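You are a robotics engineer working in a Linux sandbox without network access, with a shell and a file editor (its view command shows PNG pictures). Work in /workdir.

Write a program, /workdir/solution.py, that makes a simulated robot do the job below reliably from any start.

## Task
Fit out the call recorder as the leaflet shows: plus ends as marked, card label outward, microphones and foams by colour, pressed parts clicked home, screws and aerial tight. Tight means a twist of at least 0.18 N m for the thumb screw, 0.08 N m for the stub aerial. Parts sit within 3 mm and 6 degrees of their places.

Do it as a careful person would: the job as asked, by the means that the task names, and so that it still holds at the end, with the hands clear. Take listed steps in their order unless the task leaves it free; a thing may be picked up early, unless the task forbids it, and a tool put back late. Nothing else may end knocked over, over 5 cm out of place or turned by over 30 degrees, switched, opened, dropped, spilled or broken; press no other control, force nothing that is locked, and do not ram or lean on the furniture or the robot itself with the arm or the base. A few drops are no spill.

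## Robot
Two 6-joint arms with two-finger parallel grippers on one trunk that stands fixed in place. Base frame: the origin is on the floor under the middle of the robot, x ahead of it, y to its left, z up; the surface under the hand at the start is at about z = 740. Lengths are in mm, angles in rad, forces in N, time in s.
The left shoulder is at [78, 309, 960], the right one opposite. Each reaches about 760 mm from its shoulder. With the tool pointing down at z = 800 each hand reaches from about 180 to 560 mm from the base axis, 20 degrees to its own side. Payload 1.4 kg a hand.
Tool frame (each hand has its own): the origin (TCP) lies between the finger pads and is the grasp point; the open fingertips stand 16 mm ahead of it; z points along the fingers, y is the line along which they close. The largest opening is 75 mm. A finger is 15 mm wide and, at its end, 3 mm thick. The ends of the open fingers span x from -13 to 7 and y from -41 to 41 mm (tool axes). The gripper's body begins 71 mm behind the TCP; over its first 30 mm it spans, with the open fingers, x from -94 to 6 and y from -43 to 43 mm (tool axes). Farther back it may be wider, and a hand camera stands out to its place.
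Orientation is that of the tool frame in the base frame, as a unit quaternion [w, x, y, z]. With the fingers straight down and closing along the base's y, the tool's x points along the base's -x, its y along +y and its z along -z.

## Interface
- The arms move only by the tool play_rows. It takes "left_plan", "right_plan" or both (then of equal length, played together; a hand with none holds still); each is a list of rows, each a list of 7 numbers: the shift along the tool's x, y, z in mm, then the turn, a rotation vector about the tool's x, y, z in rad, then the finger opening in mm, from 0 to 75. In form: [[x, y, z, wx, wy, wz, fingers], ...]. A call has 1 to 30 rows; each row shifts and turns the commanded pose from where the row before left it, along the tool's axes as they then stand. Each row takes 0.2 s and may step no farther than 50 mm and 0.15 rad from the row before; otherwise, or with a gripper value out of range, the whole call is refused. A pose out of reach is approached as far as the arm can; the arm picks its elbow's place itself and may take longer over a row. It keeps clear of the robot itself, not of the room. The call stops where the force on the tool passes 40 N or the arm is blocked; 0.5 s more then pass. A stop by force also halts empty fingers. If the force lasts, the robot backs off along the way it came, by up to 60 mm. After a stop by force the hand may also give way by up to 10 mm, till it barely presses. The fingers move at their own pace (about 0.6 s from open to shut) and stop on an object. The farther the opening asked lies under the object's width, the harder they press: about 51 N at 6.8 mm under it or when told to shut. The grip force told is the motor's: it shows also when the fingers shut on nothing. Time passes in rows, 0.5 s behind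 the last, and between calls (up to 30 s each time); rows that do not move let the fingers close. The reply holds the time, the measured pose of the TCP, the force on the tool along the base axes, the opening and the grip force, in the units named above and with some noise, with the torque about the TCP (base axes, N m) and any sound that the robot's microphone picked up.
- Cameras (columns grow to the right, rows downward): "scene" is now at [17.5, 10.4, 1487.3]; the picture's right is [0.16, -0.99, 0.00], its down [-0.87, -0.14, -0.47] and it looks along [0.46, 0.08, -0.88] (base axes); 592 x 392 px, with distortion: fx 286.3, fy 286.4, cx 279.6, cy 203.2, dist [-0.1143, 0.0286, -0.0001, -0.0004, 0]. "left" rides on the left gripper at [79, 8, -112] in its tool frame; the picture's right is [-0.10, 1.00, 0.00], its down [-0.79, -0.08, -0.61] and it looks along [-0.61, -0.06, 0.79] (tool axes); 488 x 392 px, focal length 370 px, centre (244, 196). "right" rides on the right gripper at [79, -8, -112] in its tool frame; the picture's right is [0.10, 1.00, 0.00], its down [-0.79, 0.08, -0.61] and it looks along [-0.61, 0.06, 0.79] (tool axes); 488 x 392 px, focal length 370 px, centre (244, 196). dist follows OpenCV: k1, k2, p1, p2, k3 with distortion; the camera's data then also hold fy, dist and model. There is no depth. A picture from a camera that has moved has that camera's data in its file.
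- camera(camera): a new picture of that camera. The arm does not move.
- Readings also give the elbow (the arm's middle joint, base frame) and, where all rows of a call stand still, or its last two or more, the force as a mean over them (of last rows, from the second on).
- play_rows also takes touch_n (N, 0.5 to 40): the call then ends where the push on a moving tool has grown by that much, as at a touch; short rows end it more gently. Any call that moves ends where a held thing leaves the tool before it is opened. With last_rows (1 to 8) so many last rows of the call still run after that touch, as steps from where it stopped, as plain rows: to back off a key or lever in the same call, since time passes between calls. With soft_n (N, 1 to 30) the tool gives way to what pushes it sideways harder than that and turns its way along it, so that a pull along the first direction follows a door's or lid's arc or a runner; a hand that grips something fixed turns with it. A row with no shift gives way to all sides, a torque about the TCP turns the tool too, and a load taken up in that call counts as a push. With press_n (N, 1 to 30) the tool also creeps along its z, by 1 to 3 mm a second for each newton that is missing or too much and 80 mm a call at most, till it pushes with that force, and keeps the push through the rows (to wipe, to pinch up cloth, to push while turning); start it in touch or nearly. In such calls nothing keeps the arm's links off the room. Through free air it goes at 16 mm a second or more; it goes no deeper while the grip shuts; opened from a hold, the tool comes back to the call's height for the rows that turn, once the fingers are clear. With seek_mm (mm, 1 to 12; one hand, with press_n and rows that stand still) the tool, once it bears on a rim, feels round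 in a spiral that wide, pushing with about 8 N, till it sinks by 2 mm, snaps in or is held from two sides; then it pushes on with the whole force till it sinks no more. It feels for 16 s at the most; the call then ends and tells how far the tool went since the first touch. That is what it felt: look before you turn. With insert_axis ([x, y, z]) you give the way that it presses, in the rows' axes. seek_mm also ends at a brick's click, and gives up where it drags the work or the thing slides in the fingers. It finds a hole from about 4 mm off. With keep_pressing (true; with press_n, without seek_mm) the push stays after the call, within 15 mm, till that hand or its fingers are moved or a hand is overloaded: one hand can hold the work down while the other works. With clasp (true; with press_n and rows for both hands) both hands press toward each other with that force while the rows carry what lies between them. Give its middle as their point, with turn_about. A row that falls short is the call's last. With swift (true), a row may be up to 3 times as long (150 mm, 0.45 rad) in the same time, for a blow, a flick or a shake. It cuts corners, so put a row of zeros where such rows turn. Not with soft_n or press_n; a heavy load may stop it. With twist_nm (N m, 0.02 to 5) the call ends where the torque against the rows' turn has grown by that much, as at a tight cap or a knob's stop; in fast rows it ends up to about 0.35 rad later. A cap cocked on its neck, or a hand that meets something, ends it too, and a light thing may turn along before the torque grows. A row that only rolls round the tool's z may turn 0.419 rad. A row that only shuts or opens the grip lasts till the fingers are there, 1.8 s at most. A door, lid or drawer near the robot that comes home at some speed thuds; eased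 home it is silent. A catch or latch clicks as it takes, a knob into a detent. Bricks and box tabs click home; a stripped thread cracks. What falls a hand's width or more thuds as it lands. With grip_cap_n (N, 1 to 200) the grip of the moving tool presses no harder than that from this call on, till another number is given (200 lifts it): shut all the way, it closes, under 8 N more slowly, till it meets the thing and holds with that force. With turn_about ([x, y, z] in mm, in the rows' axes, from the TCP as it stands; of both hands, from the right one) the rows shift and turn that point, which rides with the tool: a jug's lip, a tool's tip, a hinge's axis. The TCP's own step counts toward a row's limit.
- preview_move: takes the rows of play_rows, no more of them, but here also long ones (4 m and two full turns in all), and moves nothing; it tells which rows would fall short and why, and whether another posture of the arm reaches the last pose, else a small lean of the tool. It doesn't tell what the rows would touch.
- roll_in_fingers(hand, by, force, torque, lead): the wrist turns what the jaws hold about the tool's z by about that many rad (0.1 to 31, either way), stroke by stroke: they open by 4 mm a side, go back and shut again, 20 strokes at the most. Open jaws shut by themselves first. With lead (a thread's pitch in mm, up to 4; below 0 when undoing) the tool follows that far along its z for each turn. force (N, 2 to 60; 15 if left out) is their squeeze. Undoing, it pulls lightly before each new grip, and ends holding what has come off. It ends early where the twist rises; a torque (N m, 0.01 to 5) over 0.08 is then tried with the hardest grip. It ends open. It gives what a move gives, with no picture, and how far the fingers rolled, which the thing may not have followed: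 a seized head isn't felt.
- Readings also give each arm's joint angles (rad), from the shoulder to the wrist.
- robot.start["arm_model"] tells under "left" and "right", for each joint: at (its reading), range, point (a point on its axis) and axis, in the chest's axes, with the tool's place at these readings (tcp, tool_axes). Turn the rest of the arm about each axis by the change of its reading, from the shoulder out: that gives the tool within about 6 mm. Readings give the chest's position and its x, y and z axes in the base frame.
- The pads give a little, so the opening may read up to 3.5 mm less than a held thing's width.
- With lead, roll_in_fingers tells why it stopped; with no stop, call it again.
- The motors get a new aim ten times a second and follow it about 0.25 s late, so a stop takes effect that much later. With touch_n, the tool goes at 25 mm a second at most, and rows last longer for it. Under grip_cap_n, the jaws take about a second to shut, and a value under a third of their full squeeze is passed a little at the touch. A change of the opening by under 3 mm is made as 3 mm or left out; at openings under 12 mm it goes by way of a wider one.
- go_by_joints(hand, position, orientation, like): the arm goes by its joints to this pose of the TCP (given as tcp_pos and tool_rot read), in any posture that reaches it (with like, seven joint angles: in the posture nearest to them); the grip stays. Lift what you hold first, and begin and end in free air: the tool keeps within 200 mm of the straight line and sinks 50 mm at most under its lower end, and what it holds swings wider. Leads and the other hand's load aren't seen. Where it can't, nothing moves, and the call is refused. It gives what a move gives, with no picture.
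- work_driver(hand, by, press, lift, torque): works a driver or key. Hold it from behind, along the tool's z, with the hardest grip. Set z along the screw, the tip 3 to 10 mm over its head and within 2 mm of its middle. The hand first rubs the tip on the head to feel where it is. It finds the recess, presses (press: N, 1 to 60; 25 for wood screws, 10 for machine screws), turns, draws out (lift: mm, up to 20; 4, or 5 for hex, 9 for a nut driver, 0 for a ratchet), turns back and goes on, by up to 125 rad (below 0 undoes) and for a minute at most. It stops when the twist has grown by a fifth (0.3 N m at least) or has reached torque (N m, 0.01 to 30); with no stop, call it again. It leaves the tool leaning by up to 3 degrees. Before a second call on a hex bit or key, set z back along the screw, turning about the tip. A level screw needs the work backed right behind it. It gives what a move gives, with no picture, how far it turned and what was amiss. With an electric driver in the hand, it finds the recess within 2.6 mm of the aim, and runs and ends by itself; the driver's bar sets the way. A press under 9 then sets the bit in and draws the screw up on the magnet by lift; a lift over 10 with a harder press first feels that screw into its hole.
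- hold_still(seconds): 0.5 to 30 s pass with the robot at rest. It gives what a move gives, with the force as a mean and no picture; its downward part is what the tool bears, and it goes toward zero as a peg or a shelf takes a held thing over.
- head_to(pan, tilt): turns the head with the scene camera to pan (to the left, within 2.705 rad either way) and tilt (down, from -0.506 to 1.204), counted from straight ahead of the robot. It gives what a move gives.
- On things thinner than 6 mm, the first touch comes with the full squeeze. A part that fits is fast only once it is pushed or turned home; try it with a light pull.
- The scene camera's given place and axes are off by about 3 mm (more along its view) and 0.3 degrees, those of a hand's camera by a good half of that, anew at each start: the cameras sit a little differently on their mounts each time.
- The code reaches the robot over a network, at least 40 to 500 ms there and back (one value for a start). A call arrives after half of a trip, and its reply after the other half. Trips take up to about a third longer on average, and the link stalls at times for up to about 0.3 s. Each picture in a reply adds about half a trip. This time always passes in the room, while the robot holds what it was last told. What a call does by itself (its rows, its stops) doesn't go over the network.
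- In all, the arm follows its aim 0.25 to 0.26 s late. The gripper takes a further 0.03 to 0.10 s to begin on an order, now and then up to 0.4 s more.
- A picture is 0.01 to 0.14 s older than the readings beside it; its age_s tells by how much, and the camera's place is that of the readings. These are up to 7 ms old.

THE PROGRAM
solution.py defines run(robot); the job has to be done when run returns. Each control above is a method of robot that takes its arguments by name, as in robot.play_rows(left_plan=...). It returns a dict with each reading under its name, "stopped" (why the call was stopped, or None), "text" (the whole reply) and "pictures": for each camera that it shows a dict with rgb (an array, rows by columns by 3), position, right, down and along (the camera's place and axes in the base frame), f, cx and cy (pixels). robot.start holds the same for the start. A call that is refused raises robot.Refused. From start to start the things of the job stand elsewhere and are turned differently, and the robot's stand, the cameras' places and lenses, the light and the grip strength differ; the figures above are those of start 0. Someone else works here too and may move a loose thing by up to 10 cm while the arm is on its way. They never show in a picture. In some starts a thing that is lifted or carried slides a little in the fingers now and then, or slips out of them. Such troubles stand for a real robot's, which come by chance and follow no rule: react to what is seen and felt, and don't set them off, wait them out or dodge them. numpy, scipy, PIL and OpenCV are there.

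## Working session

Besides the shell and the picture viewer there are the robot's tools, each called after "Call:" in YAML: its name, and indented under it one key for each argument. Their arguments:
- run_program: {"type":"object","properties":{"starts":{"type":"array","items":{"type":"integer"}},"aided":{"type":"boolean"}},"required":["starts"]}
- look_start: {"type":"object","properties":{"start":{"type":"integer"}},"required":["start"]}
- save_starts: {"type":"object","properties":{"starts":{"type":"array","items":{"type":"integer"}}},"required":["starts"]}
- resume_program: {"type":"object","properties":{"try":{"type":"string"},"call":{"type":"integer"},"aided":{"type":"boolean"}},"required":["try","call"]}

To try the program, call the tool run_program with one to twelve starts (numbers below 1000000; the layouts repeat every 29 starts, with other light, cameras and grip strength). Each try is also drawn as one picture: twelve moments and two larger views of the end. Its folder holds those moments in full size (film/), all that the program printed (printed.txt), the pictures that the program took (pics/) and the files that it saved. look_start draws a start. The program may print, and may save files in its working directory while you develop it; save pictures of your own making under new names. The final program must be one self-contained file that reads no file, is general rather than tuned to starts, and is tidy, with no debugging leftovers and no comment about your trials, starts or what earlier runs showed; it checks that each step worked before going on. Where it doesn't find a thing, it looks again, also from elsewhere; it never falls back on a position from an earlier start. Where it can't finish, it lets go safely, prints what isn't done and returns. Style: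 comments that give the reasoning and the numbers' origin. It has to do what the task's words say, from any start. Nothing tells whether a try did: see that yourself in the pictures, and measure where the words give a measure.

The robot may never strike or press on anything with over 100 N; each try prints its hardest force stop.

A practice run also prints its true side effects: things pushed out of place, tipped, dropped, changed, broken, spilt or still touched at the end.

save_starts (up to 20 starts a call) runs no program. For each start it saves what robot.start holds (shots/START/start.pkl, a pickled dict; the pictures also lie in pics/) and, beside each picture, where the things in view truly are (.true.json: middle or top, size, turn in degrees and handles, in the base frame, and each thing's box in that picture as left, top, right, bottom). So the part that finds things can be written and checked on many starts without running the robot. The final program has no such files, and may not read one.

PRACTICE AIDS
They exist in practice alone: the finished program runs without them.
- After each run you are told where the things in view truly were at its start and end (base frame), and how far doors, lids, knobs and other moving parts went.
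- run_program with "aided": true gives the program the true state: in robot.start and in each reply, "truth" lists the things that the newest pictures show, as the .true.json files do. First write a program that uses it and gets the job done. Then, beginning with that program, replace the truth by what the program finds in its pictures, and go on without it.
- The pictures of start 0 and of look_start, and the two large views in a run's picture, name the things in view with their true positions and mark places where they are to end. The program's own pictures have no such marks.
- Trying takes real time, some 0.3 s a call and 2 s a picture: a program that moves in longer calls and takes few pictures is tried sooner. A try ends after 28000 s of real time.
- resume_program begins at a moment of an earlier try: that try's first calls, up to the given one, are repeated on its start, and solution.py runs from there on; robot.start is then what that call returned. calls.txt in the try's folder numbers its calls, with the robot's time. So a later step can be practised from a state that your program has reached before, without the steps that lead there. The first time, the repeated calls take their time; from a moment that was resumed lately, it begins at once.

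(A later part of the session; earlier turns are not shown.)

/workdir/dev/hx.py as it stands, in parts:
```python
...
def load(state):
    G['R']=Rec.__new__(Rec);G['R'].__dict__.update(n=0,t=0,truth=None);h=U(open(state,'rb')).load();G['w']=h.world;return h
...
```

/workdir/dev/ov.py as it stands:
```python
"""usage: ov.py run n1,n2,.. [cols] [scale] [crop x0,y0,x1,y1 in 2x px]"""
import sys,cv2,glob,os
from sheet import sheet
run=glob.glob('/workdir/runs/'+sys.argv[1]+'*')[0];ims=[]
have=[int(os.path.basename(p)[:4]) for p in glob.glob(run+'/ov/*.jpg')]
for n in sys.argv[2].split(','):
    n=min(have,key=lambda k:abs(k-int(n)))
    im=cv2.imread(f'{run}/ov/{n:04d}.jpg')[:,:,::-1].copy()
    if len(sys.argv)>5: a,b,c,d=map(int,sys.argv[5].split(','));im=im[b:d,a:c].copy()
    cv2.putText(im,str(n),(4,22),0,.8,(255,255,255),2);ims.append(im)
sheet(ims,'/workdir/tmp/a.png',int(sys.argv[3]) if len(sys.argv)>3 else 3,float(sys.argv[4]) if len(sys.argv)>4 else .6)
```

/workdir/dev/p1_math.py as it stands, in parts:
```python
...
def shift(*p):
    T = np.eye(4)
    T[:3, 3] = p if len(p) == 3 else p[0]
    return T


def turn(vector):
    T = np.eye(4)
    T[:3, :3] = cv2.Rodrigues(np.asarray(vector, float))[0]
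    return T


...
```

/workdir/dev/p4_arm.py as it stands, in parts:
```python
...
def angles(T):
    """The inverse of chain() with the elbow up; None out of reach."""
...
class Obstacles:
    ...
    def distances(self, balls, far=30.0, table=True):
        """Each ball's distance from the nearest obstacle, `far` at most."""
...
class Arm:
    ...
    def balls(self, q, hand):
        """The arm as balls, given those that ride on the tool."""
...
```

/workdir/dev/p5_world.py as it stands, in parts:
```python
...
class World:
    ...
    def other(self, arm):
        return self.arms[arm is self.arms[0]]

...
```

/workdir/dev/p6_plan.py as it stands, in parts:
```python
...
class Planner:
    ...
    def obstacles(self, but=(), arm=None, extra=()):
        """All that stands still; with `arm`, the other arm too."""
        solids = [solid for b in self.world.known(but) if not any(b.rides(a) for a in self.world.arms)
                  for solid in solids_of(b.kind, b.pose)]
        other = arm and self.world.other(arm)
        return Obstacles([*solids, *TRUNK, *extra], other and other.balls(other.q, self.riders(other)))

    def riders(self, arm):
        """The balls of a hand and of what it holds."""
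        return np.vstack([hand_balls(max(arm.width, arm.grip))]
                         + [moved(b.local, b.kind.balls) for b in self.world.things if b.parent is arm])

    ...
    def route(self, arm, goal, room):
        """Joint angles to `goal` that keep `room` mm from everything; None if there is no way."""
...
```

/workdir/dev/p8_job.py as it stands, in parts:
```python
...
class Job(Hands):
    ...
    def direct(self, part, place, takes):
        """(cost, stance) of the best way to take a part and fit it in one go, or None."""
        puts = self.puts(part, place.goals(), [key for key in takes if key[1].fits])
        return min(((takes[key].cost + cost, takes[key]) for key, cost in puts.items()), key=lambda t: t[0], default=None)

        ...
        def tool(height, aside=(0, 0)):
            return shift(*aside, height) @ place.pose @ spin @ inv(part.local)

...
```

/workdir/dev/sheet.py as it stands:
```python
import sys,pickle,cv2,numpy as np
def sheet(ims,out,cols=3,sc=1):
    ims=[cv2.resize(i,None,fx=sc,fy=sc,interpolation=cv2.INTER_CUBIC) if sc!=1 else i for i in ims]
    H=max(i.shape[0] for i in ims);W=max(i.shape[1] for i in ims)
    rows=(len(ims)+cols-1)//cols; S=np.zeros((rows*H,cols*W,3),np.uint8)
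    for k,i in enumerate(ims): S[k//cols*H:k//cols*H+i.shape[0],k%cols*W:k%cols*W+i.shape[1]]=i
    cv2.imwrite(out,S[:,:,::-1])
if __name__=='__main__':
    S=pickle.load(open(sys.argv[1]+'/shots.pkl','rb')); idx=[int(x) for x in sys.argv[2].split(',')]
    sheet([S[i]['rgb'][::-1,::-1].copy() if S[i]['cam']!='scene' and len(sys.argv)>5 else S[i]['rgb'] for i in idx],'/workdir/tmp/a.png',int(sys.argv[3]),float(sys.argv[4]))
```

```bash
cd /workdir/dev; cat p2_models.py; ls ../runs/018_start30/film | head -20
```

```text
from p1_math import *

# ------------------------------------------------------------------ models
# Sizes were measured from pictures of the parts, and colours are as they look
# from above once the table's is scaled to MAT's. Each thing's z axis points up as it
# stands or is fitted, from its lowest point; a cell's runs from minus to plus.
TABLE = 740.0
MAT, GREEN, GREY, HOLE, BLACK, STEEL, BRASS, RED, YELLOW, ORANGE, BLUE, WHITE, WOOD, PAPER = range(14)
PAINTS = np.float32([(180, 166, 136), (80, 84, 55), (106, 101, 89), (18, 17, 14), (46, 44, 40), (118, 113, 103),
                     (140, 100, 42), (145, 44, 35), (180, 142, 32), (165, 100, 45), (50, 58, 78), (215, 206, 192),
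                     (187, 156, 109), (205, 195, 177)])

# Places in the case: x runs along the deck toward the yellow socket, y toward the deck.
FLOOR, RIM, DECK, LID_TOP = 7.0, 28.0, 40.0, 45.0
CRADLES = [(-56, 2), (-56, -44), (8, 2), (8, -44)]
SLOT, RING, STUD = (66, -46), (66, 2), (0, 60.3)
BOSSES = [(-102.2, -21), (102.2, -21)]
SOCKETS = {"red": (-85, 60.3), "yellow": (85, 60.3)}
HOLDER = shift(-78, -35, 8.6)       # where the card stands on the board


def slab(xs, ys, zs):
    """A box for the collision test."""
    low, high = np.sort([xs, ys, zs], 1).T
    return shift((low + high) / 2), (high - low) / 2, False


def drum(radius, zs, centre=(0, 0)):
    """An upright cylinder for the collision test."""
    return shift(*centre, np.mean(zs)), np.array([radius, radius, (zs[1] - zs[0]) / 2]), True


class Kind:
    """A sort of thing: how it looks, the room it takes and how it can rest.
    A rest is (tilt of its axis, height of its middle over what it rests on)."""

    def __init__(self, mesh, solids, rests=((0, None),), turns=1, weight=0.0):
        self.mesh, self.solids, self.weight = mesh, solids, weight      # the weight in N, where it matters
        self.turns = turns          # how often it looks the same in a full turn; 0 if round
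        self.length = mesh.points[:, 2].max()
        self.middle = np.array([0, 0, self.length / 2])
        self.size = np.linalg.norm(mesh.points - self.middle, axis=1).max()
        self.big = self.size > 100
        self.rests = [(tilt, self.length / 2 if height is None else height) for tilt, height in rests]
        self.tilts = [tilt for tilt, height in rests if tilt or height is None]       # those on a bare top
        self.dots = mesh.dots(self.size / (9 if self.big else 6.5))
        balls = []
        for pose, half, is_round in solids:
            r = min(half.min(), 14)
            lines = [np.linspace(r - h, h - r, int((h - r) / max(r, 8) + 1.8)) for h in half]
            points = np.stack(np.meshgrid(*lines), -1).reshape(-1, 3)
            if is_round:
                points = points[np.hypot(*points[:, :2].T) <= half[0] - r + 0.01] if r == half[0] else \
                    np.vstack([circle(half[0] - r, (0, 0, z), 8) for z in lines[2]])
            balls += [(*p, r) for p in apply(pose, points)]
        self.balls = np.array(balls)


def make_case():
    m = Mesh()
    m.box((-115, 115), (39.7, 81), (2.6, DECK), GREEN)
    m.loft([[(d - 115, d - 81, z), (115 - d, d - 81, z), (115 - d, 38.8 - d, z), (d - 115, 38.8 - d, z)]
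            for d, z in ((0, 2.6), (0, RIM), (2.8, RIM), (2.8, FLOOR))], [None, GREEN, GREEN, GREEN, GREY])
    m.lathe([(2.9, DECK), (2.9, 48)], [None, BRASS, BRASS], STUD)
    m.lathe([(12.9, FLOOR), (12.9, 15.3), (9.9, 15.3), (9.9, FLOOR + 0.1)], [None, BLACK, BLACK, BLACK, GREY], RING)
    m.box((51, 81), (-51.5, -40.5), (FLOOR, 19), GREY, sure=False)
    solids = [slab((-115, 115), (39.7, 81), (0, DECK)), slab((-115, 115), (-81, 39), (0, FLOOR)),
              slab((-115, 115), (-81, -78.2), (0, RIM)), slab((-115, 115), (36, 39), (0, RIM)),
              drum(3, (DECK, 49), STUD), drum(13, (FLOOR, 16), RING), slab((51, 81), (-51.5, -40.5), (FLOOR, 20))]
    for s, colour, boss, socket in zip((-1, 1), (RED, YELLOW), BOSSES, SOCKETS.values()):
        m.box((s * 92.15, s * 112.2), (-30.1, -11.9), (FLOOR, RIM + 0.3), GREEN)
        m.face(circle(3.07, (*boss, RIM + 0.4)), HOLE)
        m.face(circle(14, (*socket, DECK + 0.1), 32), colour)
        m.face(circle(6.1, (*socket, DECK + 0.2)), HOLE)
        solids += [slab((s * 112, s * 115), (-81, 39), (0, RIM)), slab((s * 92, s * 113), (-30, -12), (0, RIM))]
    for x, y in CRADLES:
        m.patch((x + 1.2, x + 12.2), (y - 2, y + 2), FLOOR + 0.1, RED)
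        m.patch((x + 4.7, x + 8.7), (y - 5.5, y + 5.5), FLOOR + 0.1, RED)
        for s in (-1, 1):
            m.box((x + s * 26, x + s * 29), (y - 7, y + 7), (FLOOR, 27.7), STEEL, sure=False)
            for t in (-1, 1):
                m.box((x + s * 16.85, x + s * 22.25), (y + t * 13.65, y + t * 15.65), (FLOOR, 21.1), BLACK)
            solids += [slab((x + s * 25, x + s * 29), (y - 7, y + 7), (FLOOR, 28)),
                       slab((x + s * 17, x + s * 22), (y - 15.6, y + 15.6), (FLOOR, 21))]
    return Kind(m.done(creases=True), solids, weight=8.5)


def make_lid():
    m = Mesh()
    m.box((-115, 115), (-59.9, 59.9), (6, 22.8), GREEN)       # it stands on four tabs, 6 mm high
    m.loft([[(d - 35, d - 7, z), (35 - d, d - 7, z), (35 - d, 7 - d, z), (d - 35, 7 - d, z)]
            for d, z in ((0.3, 22.8), (0.3, 39.3), (1.7, 41))], [None, BLACK, BLACK, BLACK])       # the handle
    for x, _ in BOSSES:
        m.face(circle(3.5, (x, 0, 22.9)), HOLE)
    return Kind(m.done(creases=True), [slab((-115, 115), (-60, 60), (0, 23)), slab((-35, 35), (-7, 7), (23, 41))], weight=2.2)


def make_plank(length, width, height, fittings=()):
    m, boxes = Mesh(), [((-length, length), (-width, width), (0, height)), *fittings]
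    for box in boxes:
        m.box(*box, WOOD, sure=box is boxes[0])
    return Kind(m.done(creases=True), [slab(*box) for box in boxes], turns=2)


def make_leaflet():
    """An A3 sheet on a stand, leaning back by 33 degrees. It is known by its three darkest pictures."""
    lean, m, dark = turn(0.57 * Y), Mesh(), Mesh()
    m.face(apply(lean, [(0, 210, 2), (0, -210, 2), (0, -210, 301), (0, 210, 301)]), PAPER)
    for corners in ([(-77, 14), (-173, 14), (-173, 81), (-77, 81)], [(69, 42), (3, 14), (-19, 53), (45, 76)],
                    [(190, 136), (128, 112), (111, 135), (172, 159)]):
        for mesh in (m, dark):
            mesh.face(apply(lean, [(-0.3, y, z) for y, z in corners]), GREEN)
    kind = Kind(m.done(), [(lean @ shift(20, 0, 150), np.array([25, 212, 158]), False)])
    kind.dots = dark.done().dots(8)
    return kind


def make_card():
    m = Mesh()
    m.box((-11.95, 11.95), (-1, 1), (0, 32), BLUE)
    m.face([(-9.7, -1.1, 14.6), (9.7, -1.1, 14.6), (9.7, -1.1, 29.1), (-9.7, -1.1, 29.1)], WHITE)
    return Kind(m.done(), [slab((-12, 12), (-1.5, 1.5), (0, 32))])


def make_round(profile, colours, drums, rests, shiny=None):
    """A turned part. The edges of its shiny steel end are not relied on."""
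    m = Mesh()
    m.lathe(profile, colours)
    if shiny:
        m.lathe(shiny, [STEEL] * len(shiny) + [None], sure=False)
    return Kind(m.done(), [drum(r, zs) for r, *zs in drums], rests, turns=0)


def make_microphone(colour):
    return make_round([(9.7, 12.2), (10.1, 12.6), (10.1, 31.4), (9.7, 31.8), (7.8, 31.8), (7.8, 63.5), (6.1, 65.2)],
                      [colour] * 5 + [BLACK] * 3, [(5, 0, 12), (10.5, 12, 32), (8, 32, 65)],
                      [(1.64, 10), (0, 20.6)], shiny=[(4, 0), (4.9, 1), (4.9, 12.2)])


def make_foam(colour):
    return make_round([(13.5, 0), (15.9, 3), (15.9, 28.8), (13.2, 37)], [colour] * 5, [(16, 0, 38)], [(0, None), (1.57, 16)])


CASE, LID, LEAFLET, CARD = make_case(), make_lid(), make_leaflet(), make_card()
BLOCK = make_plank(120, 60.2, 30)
# The board has sixteen pegs and, at x = -78, the card's holder.
BOARD = make_plank(110, 65, 8.6, [((-93, -63), (-40, -30), (8.6, 21))] + [
    ((x - 3, x + 3), (y - 2, y + 2), (8.6, 13)) for x in (-23, 14, 51, 88) for y in (-46.7, -23.3, 23.3, 46.7)])
CELL = make_round([(10.8, 0), (12.7, 0), (12.7, 31.6), (12.7, 47.4), (12.5, 48.1), (10.8, 48.1)],
                  [STEEL, BLUE, BLUE, ORANGE, BLUE, BLUE, STEEL], [(13, 0, 48.5)], [(1.571, 13), (0, None)])
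DRIER = make_round([(8.7, 0), (9.35, 0.7), (9.35, 9.1), (9.35, 20.9), (9.35, 29.3), (8.7, 30)],
                   [WHITE, WHITE, WHITE, ORANGE, WHITE, WHITE, WHITE], [(9.5, 0, 30)], [(0, None), (1.571, 9.5)])
SCREW = make_round([(11.4, 31.8), (12.75, 33.1), (12.75, 44.4), (11.4, 45.8)], [BLACK] * 5,
                   [(3, 0, 23), (6, 23, 32), (12.7, 32, 46)], [(1.571, 12.6), (1.26, 9), (0, 0)],
                   shiny=[(1.7, 0), (2.7, 1.5), (2.7, 23), (6, 23), (6, 31.8)])
AERIAL = make_round([(10.4, 0), (10.4, 4.7), (10.4, 20), (4.4, 27), (4.4, 60.2), (3.4, 68.3)],
                    [BRASS, BRASS] + [BLACK] * 5, [(10.5, 0, 23), (4.5, 23, 69)], [(0, None), (1.571, 10.5), (1.71, 7.5)])
MICROPHONES = {"red": make_microphone(RED), "yellow": make_microphone(YELLOW)}
FOAMS = {"red": make_foam(RED), "yellow": make_foam(YELLOW)}

# A finger's sections: z, x of its far edge, y of its inner and outer faces. Its near face is at x = 6.2.
SECTIONS = np.array([(-61, -76, 3.1, 24.5), (-53.1, -66.5, 3.1, 25.25), (-10.6, -29.6, 0.97, 7.55),
                     (2.7, -16.8, 0, 5.17), (16.2, -4.65, 0.03, 2.8)])


def make_finger(s):
    m = Mesh()
    m.loft([[(x, s * a, z), (6.2, s * a, z), (6.2, s * b, z), (x, s * b, z)][::s] for z, x, a, b in SECTIONS], [BLACK] * 6)
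    if s > 0:
        m.box((-12, 6.5), (-36, 25), (-72, -61), BLACK, sure=False)       # its rack
    return m.done()


def make_body():
    m = Mesh()
    m.box((-92, 4), (-43, 43), (-105, -71), BLACK, sure=False)
    return m.done()


FINGERS, BODY = {s: make_finger(s) for s in (-1, 1)}, make_body()
00_0s.png
01_27s.png
02_49s.png
03_80s.png
04_105s.png
05_131s.png
06_166s.png
07_210s.png
08_253s.png
09_327s.png
10_382s.png
11_451s.png
```

```bash
cd /workdir; for s in 43 45 55 30; do echo "=== $s"; grep -v "trim \|     move\|still?\| look \|inspect\|lifted\|advance" runs/018_start$s/log.txt | cut -c1-200 | awk '!/survey|located/' | head -75; done
```

```text
=== 43
[6 13] ink [np.float32(39.915375), np.float32(27.791924)]
[20 53] lost lid
[28 81] lost yellow foam
[35 100] ink [np.float32(38.75973), np.float32(29.224197)]
[42 120] case: staying 632.4 best [np.float64(4.1), np.float64(4.1), np.float64(4.3)]
[42 120] case to [350. -75.] 3.14 right 2.8 [ 0.11  0.24 -0.97] ['cell 1', 'cell 3']
[42 120] relay cell 1 left 3.5 [302.99  62.99 752.71] [ 0.71  0.71 -0.  ]
[53 148] at grip [ 0.14  0.48 -1.49  0.   -0.    0.  ]
[54 150] shut 25.0 50.4
[60 160] down [ 0.4  -3.98  0.74  0.01  0.    0.  ] [-1.4, 0.2, 4.5]
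[66 167] case: staying 632.59 best [np.float64(2.9), np.float64(2.9), np.float64(3.1)]
[66 167] case to [350. -75.] 3.14 right 2.8 [ 0.11  0.24 -0.97] ['cell 3']
[66 167] relay cell 3 right 5.2 [297.01 102.99 752.71] [-0.71  0.71 -0.  ]
[76 193] at grip [ 0.43  0.12 -1.29  0.01 -0.02  0.01]
[77 194] shut 25.0 50.0
[83 208] down [-0.76  1.99 -1.65 -0.01 -0.    0.  ] [0.8, -1.7, 4.1]
[90 217] case: staying 628.39 best [np.float64(1.7), np.float64(1.7), np.float64(1.9)]
[90 217] case to [350. -75.] 3.14 right 2.8 [ 0.11  0.24 -0.97] []
[101 236] at grip [0.91 0.5  1.01 0.   0.   0.  ]
[102 237] shut 2.9 49.6
[108 250] down [-2.7   8.18 -4.62 -0.04 -0.    0.02] [-1.1, -1.5, -6.6]
[114 258] case: staying 0.11 best [np.float64(1.7), np.float64(1.7), np.float64(1.9)]
[114 258] relay red microphone right 11.7 [ 320.   -167.48  752.25] [-0.   -1.   -0.07]
[133 296] at grip [ 1.28 -3.86 -2.7   0.03  0.    0.01]
[133 296] !! Trying again: the fingers did not get round the red microphone
[136 301] relay red microphone right 12.1 [ 320.   -207.48  752.25] [-0.   -1.   -0.07]
[155 334] at grip [ 0.99 -1.34  2.15 -0.01 -0.    0.  ]
[156 335] shut 19.8 50.1
[162 348] down [-1.41 -5.25  0.66  0.02 -0.01 -0.  ] [-2.9, -1.5, 7.4]
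[168 355] ===== red microphone red microphone right 5.1 [ 0.    0.64 -0.77] [312.0, -238.0, 750.0] yaw -154.0 tilt 94
[182 376] at grip [ 0.69  0.57 -1.44  0.01 -0.01  0.  ]
[183 377] shut 15.0 49.8
[191 390] in hand [-1.49 -0.02 -0.46 -0.    0.04  0.01] case:[ 2.8 -2.2  0.9] red microphone:[ 3.7 -2.3  0.6]
[195 396] hop [0.03 0.47] -> [-0.56 -1.2   1.8 ] [-0.2, -1.2, 0.5] [1.52 1.42]
[196 397] glided [ 0.27 -0.68  0.94] [0.5, 0.2, 3.8]
[202 404] check red microphone False 0 True [0.7  2.2  0.02] [431.0, -121.0, 802.0] yaw 143.0 tilt 0 [347.0, -59.0, 764.0] yaw 179.0 tilt 0
[212 422] at grip [ 0.31 -0.04  0.81 -0.02  0.02  0.02]
[213 422] shut 19.8 50.1
[214 424] bear 5.33 [-0.64 -0.28 -1.  ] [2.3, 0.6, 9.8] None None
[215 426] bear 10.67 [-0.86 -0.73 -2.12] [0.8, 0.6, 13.2] None None
[216 428]    >> heard: snap
[216 428] bear 16.0 [-0.75 -0.96 -3.67] [2.5, 0.7, 19.4] None None
[223 436] check red microphone True 2 True [0.08 0.05 0.01] [431.0, -121.0, 801.0] yaw 142.0 tilt 0 [347.0, -59.0, 764.0] yaw 179.0 tilt 0
[223 436] relay yellow microphone right 14.4 [ 320.   -167.48  752.25] [-0.   -1.   -0.07]
[242 473] at grip [ -1.8    5.4  -24.9   -0.02   0.     0.01]
[242 473] !! Trying again: the fingers did not get round the yellow microphone
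[246 479] relay yellow microphone right 15.3 [ 320.   -167.48  752.25] [-0.   -1.   -0.07]
[260 503] at grip [ 0.38 -0.77  1.12  0.01 -0.    0.  ]
[261 504] shut 14.7 49.5
[267 516] down [ 1.89  3.39  0.14 -0.02  0.02  0.  ] [-4.3, -2.8, 6.6]
[273 524] ===== yellow microphone yellow microphone right 5.2 [-0.    0.62 -0.79] [313.0, -201.0, 750.0] yaw -5.0 tilt 95
[284 545] at grip [-0.43  0.58 -0.24 -0.    0.   -0.  ]
[285 546] shut 14.7 50.4
[294 562] in hand [-1.03 -0.34 -0.83 -0.01  0.02  0.  ] case:[ 3.2 -1.9  0.4] yellow microphone:[ 2.7 -1.8  1.5]
[302 573] hop [ 0.09 -0.61] -> [-1.21  0.44  4.58] [1.6, -0.2, 1.8] [1.15 1.61]
[303 574] glided [-1.23  1.42  0.66] [0.8, -3.3, 9.2]
[309 582] check yellow microphone False 0 True [1.32 1.19 0.02] [261.0, -118.0, 802.0] yaw -122.0 tilt 0 [347.0, -59.0, 764.0] yaw 179.0 tilt 0
[323 608] at grip [ 0.47  0.18 -0.72 -0.02  0.   -0.04]
[324 609] shut 19.8 50.4
[325 610] bear 5.33 [-0.5  -0.75 -0.99] [0.7, -0.7, 9.1] None None
[326 612] bear 10.67 [-0.84 -1.02 -1.74] [0.0, -0.1, 14.9] None None
[327 614]    >> heard: snap
[327 614] bear 16.0 [-0.6  -1.53 -3.08] [1.1, 0.7, 20.6] None None
[334 622] check yellow microphone True 2 True [ 0.17 -0.67  0.01] [261.0, -118.0, 801.0] yaw -122.0 tilt 0 [347.0, -59.0, 764.0] yaw 179.0 tilt 0
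=== 45
[6 11] ink [np.float32(24.14434), np.float32(39.951176)]
[24 70] lost lid
[42 131] ink [np.float32(24.846296), np.float32(42.33372)]
[45 140] case: staying 234.67 best [np.float64(1.9), np.float64(2.3), np.float64(2.3)]
[45 140] case to [350.  75.] 3.14 right 2.8 [-0.    0.26 -0.97] []
[55 169] at grip [ 0.5   0.48  0.48  0.   -0.    0.  ]
[56 171] shut 2.7 54.1
[62 187] down [-0.96  6.41 -2.83 -0.03  0.01  0.02] [1.7, 2.0, -4.9]
[68 196] case: staying 0.4 best [np.float64(2.0), np.float64(2.2), np.float64(2.3)]
[68 196] ===== red microphone red microphone right 6.3 [ 0.37 -0.29 -0.88] [615.0, -189.0, 750.0] yaw -155.0 tilt 94
[78 219] at grip [ 0.46 -0.31  0.4  -0.01 -0.   -0.01]
[79 220] shut 14.4 53.7
[87 237] in hand [ 1.28 -0.01 -1.39  0.   -0.01  0.  ] case:[-0.6 -0.4  0.1] red microphone:[-0.3 -2.   0.2]
[95 250] hop [ 0.53 -0.06] -> [-2.2   0.7   9.76] [-4.1, -1.4, 2.7] [1.18 1.26]
[102 261] hop [-0.63  0.7 ] -> [-2.12  0.48  9.61] [-2.9, -1.5, 2.1] [1.18 1.26]
[110 273] hop [ 0.94 -1.88] -> [-0.8  -1.15 10.79] [-2.7, 1.0, 2.5] [1.18 1.26]
[115 281] hop [-1.83 -0.64] -> [-2.24  1.18  9.66] [-2.0, -0.8, 2.5] [1.18 1.26]
[122 292] hop [1.2  1.32] -> [-1.23  1.79  9.94] [-4.1, -2.2, 3.0] [1.18 1.26]
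[129 303] hop [-1.5  3. ] -> [-4.22  4.63 12.33] [-2.3, -2.1, 2.8] [1.18 1.26]
[134 311] hop [ 2.56 -0.98] -> [ 0.64 -0.23  2.73] [-3.8, -0.6, 2.6] [1.18 1.26]
[135 312] glided [1.1  0.09 3.47] [3.6, 0.0, -0.1]
[141 322] check red microphone False 0 True [1.58 5.06 0.03] [436.0, 23.0, 802.0] yaw -73.0 tilt 0 [351.0, 84.0, 764.0] yaw 179.0 tilt 0
[153 349] at grip [ 0.69  0.44 -0.42  0.    0.01 -0.  ]
[154 350] shut 19.8 53.9
[155 352] bear 5.33 [-0.29 -0.31 -1.01] [2.2, 1.4, 9.2] None None
[156 354] bear 10.67 [-1.11 -0.78 -2.76] [-1.2, -1.3, 13.0] None None
[157 356] bear 16.0 [-1.28 -0.37 -4.34] [-1.0, -0.7, 17.1] None None
[158 358]    >> heard: snap
[158 358] bear 21.33 [-2.88 -1.41 -7.85] [0.8, 2.1, 22.9] None None
[165 369] check red microphone True 2 True [1.25 2.1  0.03] [435.0, 23.0, 801.0] yaw -73.0 tilt 0 [351.0, 84.0, 764.0] yaw 179.0 tilt 0
[165 369] ===== yellow microphone yellow microphone right 2.9 [ 0.  0. -1.] [532.0, -253.0, 790.0] yaw -92.0 tilt 0
[179 395] at grip [-0.57  0.18  0.47 -0.01  0.01 -0.01]
[180 396] shut 14.4 53.9
[190 413] in hand [-1.67 -0.    0.66 -0.    0.01 -0.  ] case:[-2.9 -0.2 -0.2] yellow microphone:[-2.7  1.3 -0.8]
[194 420] hop [ 0.14 -0.59] -> [-0.15 -2.76 -0.28] [-0.6, -0.1, 3.7] [1.13 1.28]
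[195 422] glided [ 1.6  -0.69  0.84] [1.4, 2.6, 0.9]
[196 424] bear 5.33 [-0.75 -0.69 -2.18] [0.3, 1.2, 5.7] None None
[197 426]    >> heard: snap
[197 426] bear 10.67 [-1.12  1.05 -4.27] [-0.9, 1.5, 14.5] None None
[204 437] check yellow microphone True 4 True [ 1.23 -0.96  0.02] [265.0, 24.0, 801.0] yaw -95.0 tilt 0 [351.0, 84.0, 764.0] yaw 179.0 tilt 0
=== 55
[6 9] ink [np.float32(31.118092), np.float32(25.090889)]
[37 105] case: staying 11.27 best [np.float64(1.4), np.float64(1.4), np.float64(1.4)]
[37 105] case to [310. -50.] -1.57 right 45 [ 0. -0. -1.] []
[46 122] at grip [ 1.26 -0.25 -1.07 -0.01 -0.02 -0.  ]
[47 124] shut 44.9 51.5
[53 136] down [ 1.33  6.54 -0.94 -0.02 -0.    0.  ] [-0.9, 0.1, -3.3]
[59 144] case: staying 0.0 best [np.float64(1.4), np.float64(1.4), np.float64(1.4)]
[59 144] relay red microphone right 13.3 [297.    97.   752.25] [ 0.71  0.71 -0.07]
[76 178] at grip [-0.01 -0.26  0.07 -0.01 -0.03 -0.01]
[77 179] shut 19.5 52.1
[83 193] down [ 0.54 -0.4  -1.    0.    0.    0.  ] [-1.4, -2.5, 1.1]
[91 202] ===== red microphone red microphone left 5.0 [-0.46 -0.45 -0.77] [319.0, 120.0, 750.0] yaw 109.0 tilt 94
[91 202] !! Trying again: there is no way for the arm
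[94 209] ===== red microphone red microphone left 5.2 [-0.35 -0.35 -0.87] [319.0, 120.0, 750.0] yaw 109.0 tilt 94
[105 235] at grip [-0.18 -0.86 -0.54  0.   -0.01  0.01]
[106 236] shut 14.8 52.0
[114 251] in hand [-2.23 -0.03 -0.62  0.    0.05  0.  ] case:[ 0.6 -1.3  1.1] red microphone:[ 0.4 -1.3  0.8]
[117 256] hop [-0.14  0.06] -> [-0.85  0.3   4.25] [0.9, 0.5, 1.0] [1.11 1.72]
[118 258] glided [-0.94 -1.2   1.18] [-0.8, 1.9, 3.0]
[124 266] check red microphone False 0 True [1.82 1.81 0.01] [363.0, 35.0, 802.0] yaw 80.0 tilt 0 [303.0, -50.0, 764.0] yaw -90.0 tilt 0
[132 283] at grip [-0.6   0.7  -0.78 -0.   -0.    0.  ]
[133 284] shut 19.6 51.9
[134 286] bear 5.33 [-0.19  0.2  -0.36] [0.7, -1.7, 8.3] None None
[135 287] bear 10.67 [-0.62  0.37 -1.09] [-0.3, 0.1, 13.5] None None
[136 289]    >> heard: snap
[136 289] bear 16.0 [-1.14  0.63 -2.79] [0.3, -1.6, 17.7] None None
[143 298] check red microphone True 2 True [0.55 1.48 0.03] [363.0, 35.0, 801.0] yaw 80.0 tilt 0 [303.0, -50.0, 764.0] yaw -90.0 tilt 0
[143 298] ===== yellow microphone yellow microphone right 8.9 [ 0.22  0.47 -0.85] [610.0, -294.0, 750.0] yaw -152.0 tilt 94
[161 334] at grip [-1.12 -0.82  0.13  0.01 -0.01 -0.01]
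[162 335] shut 14.4 52.1
[171 355] in hand [-0.16 -0.1  -0.7  -0.   -0.    0.  ] case:[ 0.6 -1.   1.4] yellow microphone:[-0.1 -0.9 -0.2]
[177 364] hop [-0.2  -0.46] -> [-3.12  1.07  7.45] [0.7, -0.4, 2.4] [1.15 1.29]
[178 365] glided [-0.44  0.02  0.88] [-0.8, 1.1, 1.2]
[184 373] check yellow microphone False 0 True [0.55 0.94 0.01] [363.0, -135.0, 802.0] yaw -103.0 tilt 0 [303.0, -50.0, 764.0] yaw -90.0 tilt 0
[193 394] at grip [ 0.07  0.77 -0.07  0.   -0.   -0.  ]
[194 395] shut 19.6 52.5
[195 397] bear 5.33 [-0.33 -0.13 -0.6 ] [1.0, 1.0, 9.6] None None
[196 399] bear 10.67 [-0.66 -0.16 -1.47] [0.7, 0.9, 15.9] None None
[197 401]    >> heard: snap
[197 401] bear 16.0 [-0.66  0.3  -2.91] [2.2, 1.4, 19.8] None None
[204 410] check yellow microphone True 2 True [1.7  0.17 0.04] [363.0, -135.0, 801.0] yaw -103.0 tilt 0 [303.0, -50.0, 764.0] yaw -90.0 tilt 0
=== 30
[6 11] ink [np.float32(24.183159), np.float32(42.19369)]
[36 89] case: staying 32.67 best [np.float64(1.5), np.float64(1.5), np.float64(1.5)]
[36 89] case to [310.   0.] -1.57 left 45 [ 0. -0. -1.] []
[50 118] at grip [ 0.91  0.12 -0.46 -0.   -0.   -0.  ]
[51 119] shut 44.8 59.2
[57 130] down [ 1.49 -3.95 -2.6   0.01  0.01  0.  ] [-0.3, 1.7, -3.7]
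[64 138] case: staying 0.14 best [np.float64(1.5), np.float64(1.5), np.float64(1.5)]
[64 138] ===== red microphone red microphone right 9.9 [ 0.41  0.51 -0.76] [636.0, -117.0, 750.0] yaw -36.0 tilt 94
[78 168] at grip [-0.59 -0.86 -0.03  0.01 -0.02 -0.01]
[79 170] shut 14.4 58.8
[87 184] in hand [-0.67  0.68 -0.37  0.01  0.02  0.  ] case:[1.7 0.8 2.1] red microphone:[3.5 0.8 4.8]
[93 192] hop [0.34 0.38] -> [-2.32  2.43 11.93] [-2.0, -2.2, 3.4] [1.15 1.18]
[101 201] hop [-0.69 -1.17] -> [-0.63 -0.44 10.76] [-2.1, -1.1, 2.3] [1.15 1.18]
[105 206] hop [-0.22  1.14] -> [-0.44  1.1  11.74] [-1.7, -1.6, 2.9] [1.15 1.18]
[109 211] hop [ 1.99 -0.54] -> [ 0.73 -0.83  6.61] [-1.7, -1.2, 1.6] [1.15 1.18]
[110 212] glided [ 1.68 -0.18  2.92] [-4.2, -2.0, 1.5]
[116 219] check red microphone False 0 True [0.48 2.54 0.03] [365.0, 85.0, 802.0] yaw -104.0 tilt 0 [304.0, 1.0, 764.0] yaw -91.0 tilt 0
[127 246] at grip [-0.62 -0.74 -0.49 -0.    0.    0.  ]
[128 247] shut 19.6 59.1
[129 248] bear 5.33 [-0.01 -0.02 -0.58] [1.2, -0.4, 7.5] None None
[130 250] bear 10.67 [-0.69 -0.11 -1.66] [0.3, -0.1, 12.4] None None
[131 251] bear 16.0 [-0.96 -0.15 -2.53] [1.2, 0.0, 17.8] None None
[132 253]    >> heard: snap
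[132 253] bear 21.33 [-0.7  -0.38 -4.12] [0.3, -0.1, 22.5] None None
[139 262] check red microphone True 2 True [ 0.48 -0.35  0.02] [365.0, 85.0, 801.0] yaw -104.0 tilt 0 [304.0, 1.0, 764.0] yaw -91.0 tilt 0
[139 262] relay yellow microphone right 13.8 [480.    -7.48 752.25] [-0.   -1.   -0.07]
[149 293] at grip [ 0.6   0.52 -1.13 -0.01  0.01  0.  ]
[150 294] shut 19.6 59.3
[156 308] down [ 0.84  2.37 -1.54 -0.01  0.01  0.  ] [-2.2, -0.7, 3.5]
[162 315] ===== yellow microphone yellow microphone right 6.1 [ 0.01  0.49 -0.87] [474.0, -44.0, 750.0] yaw -176.0 tilt 95
[177 340] at grip [ 4.43  0.75 -9.54 -0.   -0.    0.  ]
[177 340] !! Trying again: the fingers did not get round the yellow microphone
[182 346] ===== yellow microphone yellow microphone right 7.2 [ 0.    0.49 -0.87] [474.0, -44.0, 750.0] yaw -176.0 tilt 95
[198 367] at grip [ 5.69  0.19 -8.58  0.01 -0.    0.01]
[198 367] !! Trying again: the fingers did not get round the yellow microphone
[203 373] ===== yellow microphone yellow microphone right 7.4 [-0.3   0.56 -0.77] [474.0, -44.0, 750.0] yaw -176.0 tilt 95
[216 391] at grip [ 0.43  1.13 -1.16 -0.   -0.01 -0.01]
[217 392] shut 14.8 59.0
[225 406] in hand [-2.59  0.19  3.14  0.    0.05  0.  ] case:[2.2 0.7 1.4] yellow microphone:[ 5.7 -0.1  1.4]
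[229 411] hop [ 0.09 -0.52] -> [ 0.34 -3.07  3.7 ] [0.7, 0.4, 2.1] [1.56 1.28]
[230 412] glided [ 0.92 -2.39  0.6 ] [-2.8, 3.4, 8.3]
[236 419] check yellow microphone False 0 True [0.95 1.2  0.03] [363.0, -85.0, 802.0] yaw -138.0 tilt 0 [304.0, 1.0, 764.0] yaw -91.0 tilt 0
[245 435] at grip [ 0.81  0.41  0.59 -0.    0.01 -0.  ]
[246 436] shut 19.6 59.4
[247 438] bear 5.33 [-0.41 -0.93 -0.48] [1.1, 0.1, 8.7] None None
[248 439] bear 10.67 [-0.46 -1.17 -0.95] [0.2, 0.0, 12.9] None None
[249 441] bear 16.0 [-0.6  -1.58 -1.26] [0.4, -0.7, 19.1] None None
[250 443]    >> heard: snap
[250 443] bear 21.33 [-1.57 -2.64 -2.73] [0.8, -0.7, 24.4] None None
[257 451] check yellow microphone True 2 True [0.48 0.43 0.01] [363.0, -85.0, 801.0] yaw -138.0 tilt 0 [304.0, 1.0, 764.0] yaw -91.0 tilt 0
```

```bash
cd /workdir; sed -n '/^\[114 /,/^\[136 /p;/^\[223 /,/^\[246 /p' runs/018_start43/log.txt | grep -v "still" | cut -c1-170; python dev/ov.py 018_start43 120,124,230,234 2 0.8
```

```text
[114 258] look right [('case', 0.64, np.float64(0.49))] ov/0114.jpg
[114 258] case: staying 0.11 best [np.float64(1.7), np.float64(1.7), np.float64(1.9)]
[114 258] located case:[ 3.  -2.1 -0.3] lid:[ 3.  -0.4  0.5] board:[ 3.  -1.7  0.5] red foam:[ 2.9 -2.6 -2. ] yellow foam:[ 3.6 -2.8 -1.5] red microphone:[ 3.8 -3.2  0.3]
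[114 258] advance red microphone
[114 258] relay red microphone right 11.7 [ 320.   -167.48  752.25] [-0.   -1.   -0.07]
[118 277] look right [('red microphone', 0.74, np.float64(1.0))] ov/0118.jpg
[121 280] look right [('red microphone', 0.74, np.float64(1.0))] ov/0121.jpg
[122 282]    trim [-5.78  1.54 -7.22 -4.54 29.34  3.64] [-0.  0.  0.  0. -0.  0.]
[122 282]      move [1 2 4] [ 3.86 14.05 12.29]
[123 284]    trim [-2.93  1.63 -4.24 -3.75 18.87  3.47] [ 2.66  3.5   0.    3.5  -0.    0.  ]
[123 284]      move [3 5 6] [11.84  9.16 10.34]
[124 285]    trim [  9.82   0.03   6.87 -14.55 -22.76  -8.83] [ 2.48  3.26 -3.5   3.26 -1.52 -1.  ]
[124 285]      move [3 5] [-30.35  -4.5 ]
[125 286]    trim [  5.85   0.45   3.81 -10.18 -10.49 -11.05] [ 2.42  3.2  -6.93  3.2  -1.26 -0.98]
[125 286]      move [3] [-18.04]
[126 287]    trim [  1.66   0.13   0.46 -11.06   2.98 -11.21] [ 2.38  3.13 -8.33  3.13 -1.24 -0.96]
[127 289]    trim [ 0.24  0.62 -1.96 -4.21  4.87  1.13] [ 2.25  2.96 -7.87  2.96 -1.17 -0.9 ]
[127 289]      move [3 4 5 6] [ 7.67 -9.99  2.95  2.19]
[128 290]    trim [ 2.81  0.53  3.6  -5.58  1.13 -0.93] [  2.14   2.82 -11.     6.32  -0.68  -0.87]
[128 290]      move [3 4] [-14.61   7.32]
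[129 292]    trim [ 3.22  0.56  3.25 -5.43 -0.85 -0.91] [  2.13   2.81 -14.44   7.63  -0.68  -0.87]
[129 292]      move [3] [-11.16]
[130 293]    trim [ 2.72  0.52  3.14 -5.57  1.07 -0.98] [  2.12   2.8  -17.91   7.62  -0.68  -0.86]
[130 293]      move [3 6] [-10.7   -8.17]
[131 294]    trim [ 2.94  0.65  3.12 -5.36  0.98  8.43] [  2.1    2.76 -21.17   7.51  -0.67  -0.41]
[131 294]      move [3] [-10.43]
[132 295]    trim [ 1.3   0.53  2.13 -5.75  6.05  8.38] [  2.08   2.74 -22.94   7.46  -0.66  -0.41]
[132 295]      move [3 6] [-5.96 -2.56]
[133 296]    trim [-4.43  0.08 -2.6  -7.11 23.89  8.37] [  2.02   2.67 -18.81   7.25  -0.64  -1.24]
[133 296] at grip [ 1.28 -3.86 -2.7   0.03  0.    0.01]
[133 296] !! Trying again: the fingers did not get round the red microphone
[136 301] advance red microphone
[223 436] look right [('case', 0.75, np.float64(0.3)), ('red microphone', 0.51, np.float64(1.0))] ov/0223.jpg
[223 436] check red microphone True 2 True [0.08 0.05 0.01] [431.0, -121.0, 801.0] yaw 142.0 tilt 0 [347.0, -59.0, 764.0] yaw 179.0 tilt 0
[223 436] advance yellow microphone
[223 436] relay yellow microphone right 14.4 [ 320.   -167.48  752.25] [-0.   -1.   -0.07]
[227 453] look right [('yellow microphone', 0.59, np.float64(1.0))] ov/0227.jpg
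[230 456] look right [('yellow microphone', 0.6, np.float64(0.81))] ov/0230.jpg
[231 458]    trim [  6.32   0.76 -12.52   5.26 -21.03   3.28] [ 0.01 -0.   -0.02  0.   -0.02  0.01]
[231 458]      move [2 4 5 6] [ 25.75 -41.89  10.83   3.53]
[232 460]    trim [  6.22   0.78 -12.7    5.35 -20.59   3.29] [ 0.01  3.5  -0.02 -3.5   3.48  3.  ]
[232 460]      move [2 4 5] [ 26.12 -42.29  11.09]
[233 461]    trim [  6.05   0.82 -12.65   5.51 -19.82   3.29] [ 0.01  6.99 -0.02 -6.99  6.98  3.  ]
[233 461]      move [2 4 5 6] [ 26.04 -40.98  10.83   3.53]
[234 462]    trim [  6.14   0.8  -12.47   5.42 -20.22   3.29] [  0.01  10.49  -0.02 -10.49  10.47   5.99]
[234 462]      move [2 4 5 6] [ 25.65 -41.1   10.83   3.54]
[235 464]    trim [  6.15   0.79 -12.38   5.41 -20.3    3.29] [  0.01  13.99  -0.02 -13.99  13.97   8.99]
[236 466]    trim [  6.     0.83 -25.44   6.46 -14.98   3.33] [  0.01  13.58  -0.02 -13.58  13.56   8.72]
[236 466]      move [2 4 5] [ 53.07 -61.24  11.18]
[237 467]    trim [  5.89   0.85 -25.42   6.38 -15.38   3.34] [  0.01  17.02  -0.02 -17.02  17.01   8.69]
[237 467]      move [2 4 5] [ 53.   -60.77  11.19]
[238 468]    trim [  5.85   0.86 -25.34   6.4  -15.29   3.34] [  0.01  20.51  -0.02 -20.51  20.5    8.68]
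[238 468]      move [2 4 5] [ 52.83 -60.49  11.19]
[239 470]    trim [  5.85   0.86 -25.34   6.4  -15.29   3.34] [  0.01  24.01  -0.02 -24.01  24.     8.68]
[239 470]      move [2 4 5] [ 52.83 -60.49  11.19]
[240 471]    trim [  5.6    0.92 -25.05   6.2  -16.26   3.62] [  0.01  27.29  -0.02 -27.29  27.28   8.61]
[240 471]      move [2 4 5] [ 52.15 -59.1   11.22]
[241 472]    trim [  5.53   0.93 -25.12   6.13 -16.56   3.62] [  0.01  30.71  -0.02 -30.71  30.69   8.58]
[241 472]      move [2 4 5] [ 52.27 -58.89  11.22]
[242 473]    trim [  5.53   0.95 -24.96   6.14 -16.73   4.93] [  0.01  34.14  -0.02 -34.14  34.12   8.56]
[242 473] at grip [ -1.8    5.4  -24.9   -0.02   0.     0.01]
[242 473] !! Trying again: the fingers did not get round the yellow microphone
[246 479] advance yellow microphone
```

View /workdir/tmp/a.png

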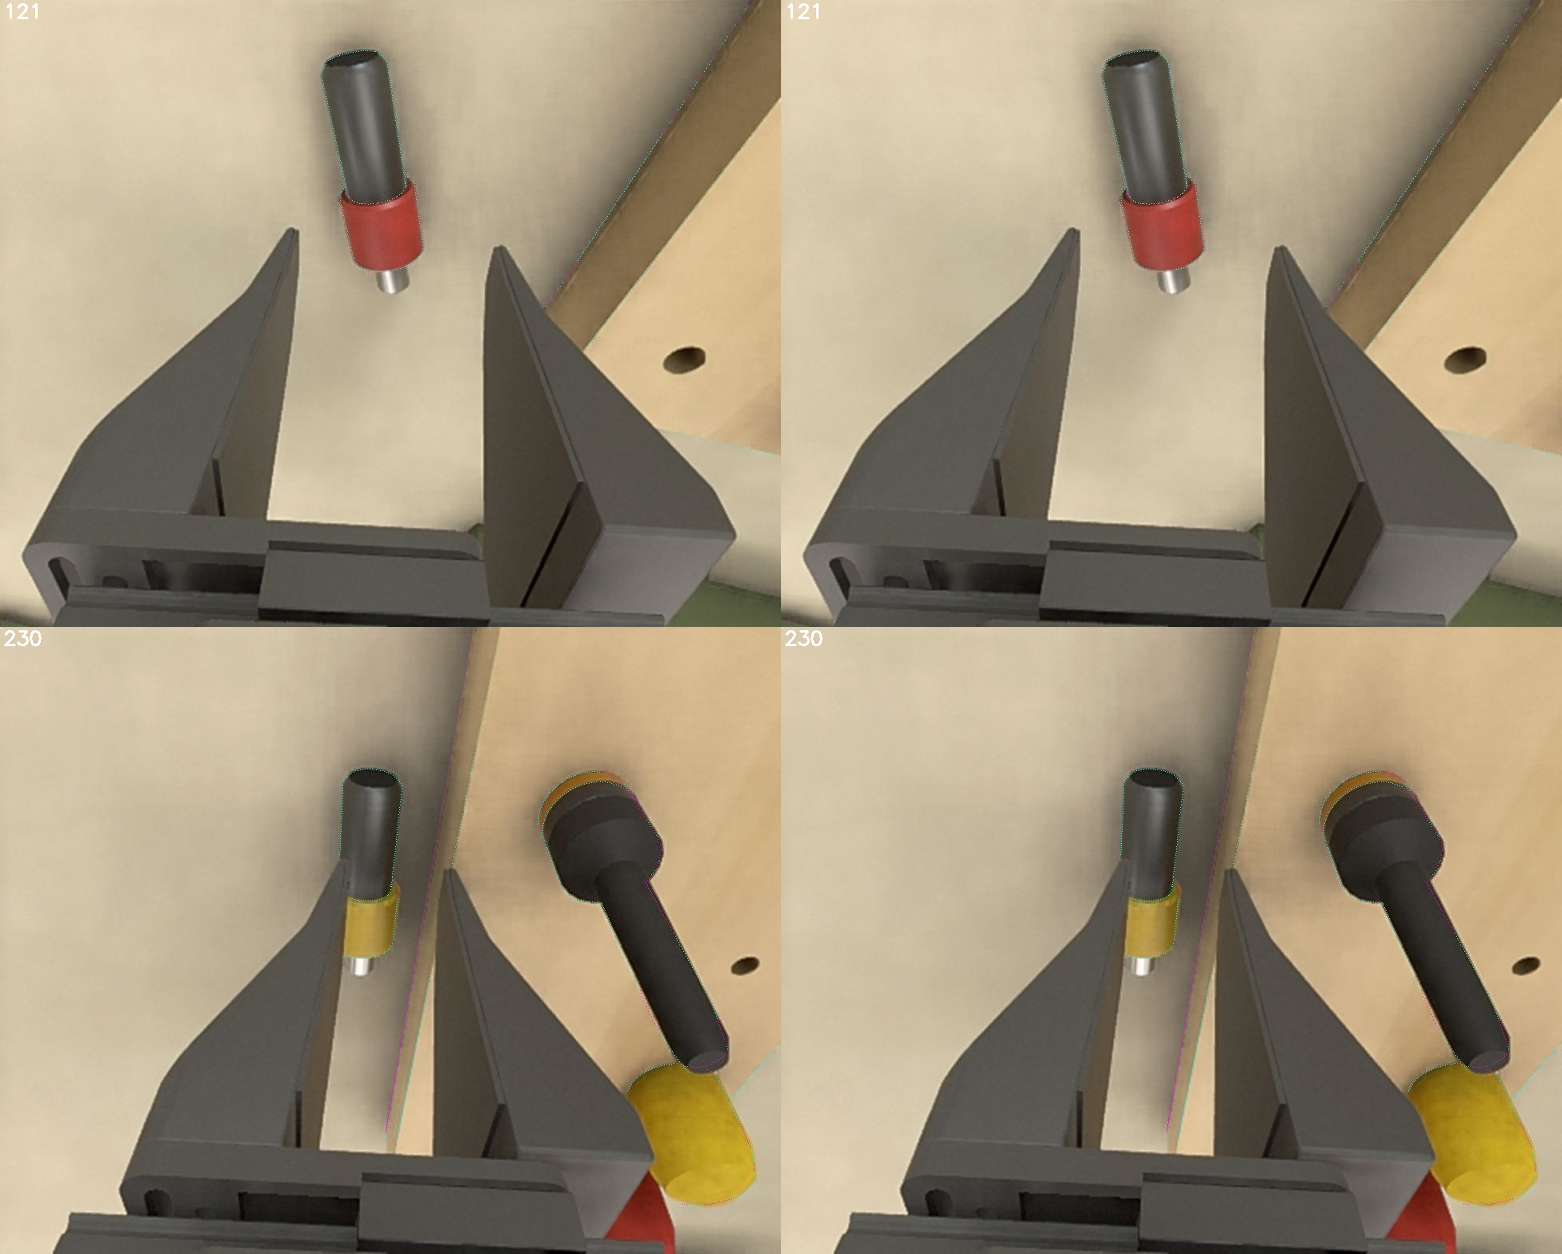

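```bash
cd /workdir/dev; cat > ../tmp/t21.py <<'E'
import sys; sys.path.insert(0,'/workdir/dev')
from hx import *
h=load('/workdir/runs/018_start55/state/0091.pkl');w=h.world;pl=h.planner
m=w.microphones['red'];place=h.places[-4]
takes=pl.takes(m);cost,st=h.direct(m,place,takes)
arm=st.arm;print(arm.name,arm.q,w.other(arm).q,st.tool[:3,2])
o=w.other(arm)
place_=(130, 560 * o.side, 1010)
q = angles(inv(o.stand) @ shift(place_) @ turn(o.side * np.arctan2(abs(place_[1]) - 300, place_[0] - 60) * Z) @ DOWN)
print(q)
for room in (25,10):
    print(room,pl.route(o,q,room) is not None)
ob=pl.obstacles(arm=o);hand=pl.riders(o)
B=o.balls(o.q,hand);d=ob.distances(B);print(d.min(),B[d.argmin()])
for t in np.linspace(0,1,11):
    B=o.balls(o.q+(q-o.q)*t,hand);d=ob.distances(B);print(t,d.min(),B[d.argmin()])
E
python ../tmp/t21.py; sed -n 88,96p ../runs/018_start55/calls.txt
```

```text
left [ 1.31  0.16 -0.02 -0.13  0.   -0.02] [ 1.09  0.59  0.3  -1.56 -0.21 -0.3 ] [-0.46 -0.45 -0.77]
[-1.31  0.16 -0.04 -0.12 -0.   -0.  ]
25 False
10 False
8.682473195355215 [204.68   5.55 846.9   26.  ]
0.0 8.682473195355215 [204.68   5.55 846.9   26.  ]
0.1 19.904094357917867 [368.23  63.96 801.96   1.51]
0.2 29.999999999999996 [439.67 -19.58 836.38   2.38]
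0.30000000000000004 29.999999999999996 [ 477.97 -118.88  854.57    2.38]
0.4 29.999999999999996 [ 489.22 -220.44  873.97    2.38]
0.5 29.999999999999996 [ 474.75 -316.88  894.42    2.38]
0.6000000000000001 29.999999999999996 [ 437.88 -401.69  915.78    2.38]
0.7000000000000001 29.999999999999996 [ 383.58 -469.76  937.94    2.38]
0.8 29.999999999999996 [ 317.94 -517.75  960.8     2.38]
0.9 29.999999999999996 [ 247.54 -544.38  984.3     2.38]
1.0 29.999999999999996 [ 178.89 -550.39 1008.39    2.38]
88 199.5 s camera
89 200.9 s hold_still
90 201.1 s camera
91 202.4 s hold_still
92 206.0 s hold_still
93 207.2 s hold_still
94 209.3 s play_rows
95 218.2 s play_rows
96 219.4 s play_rows
```

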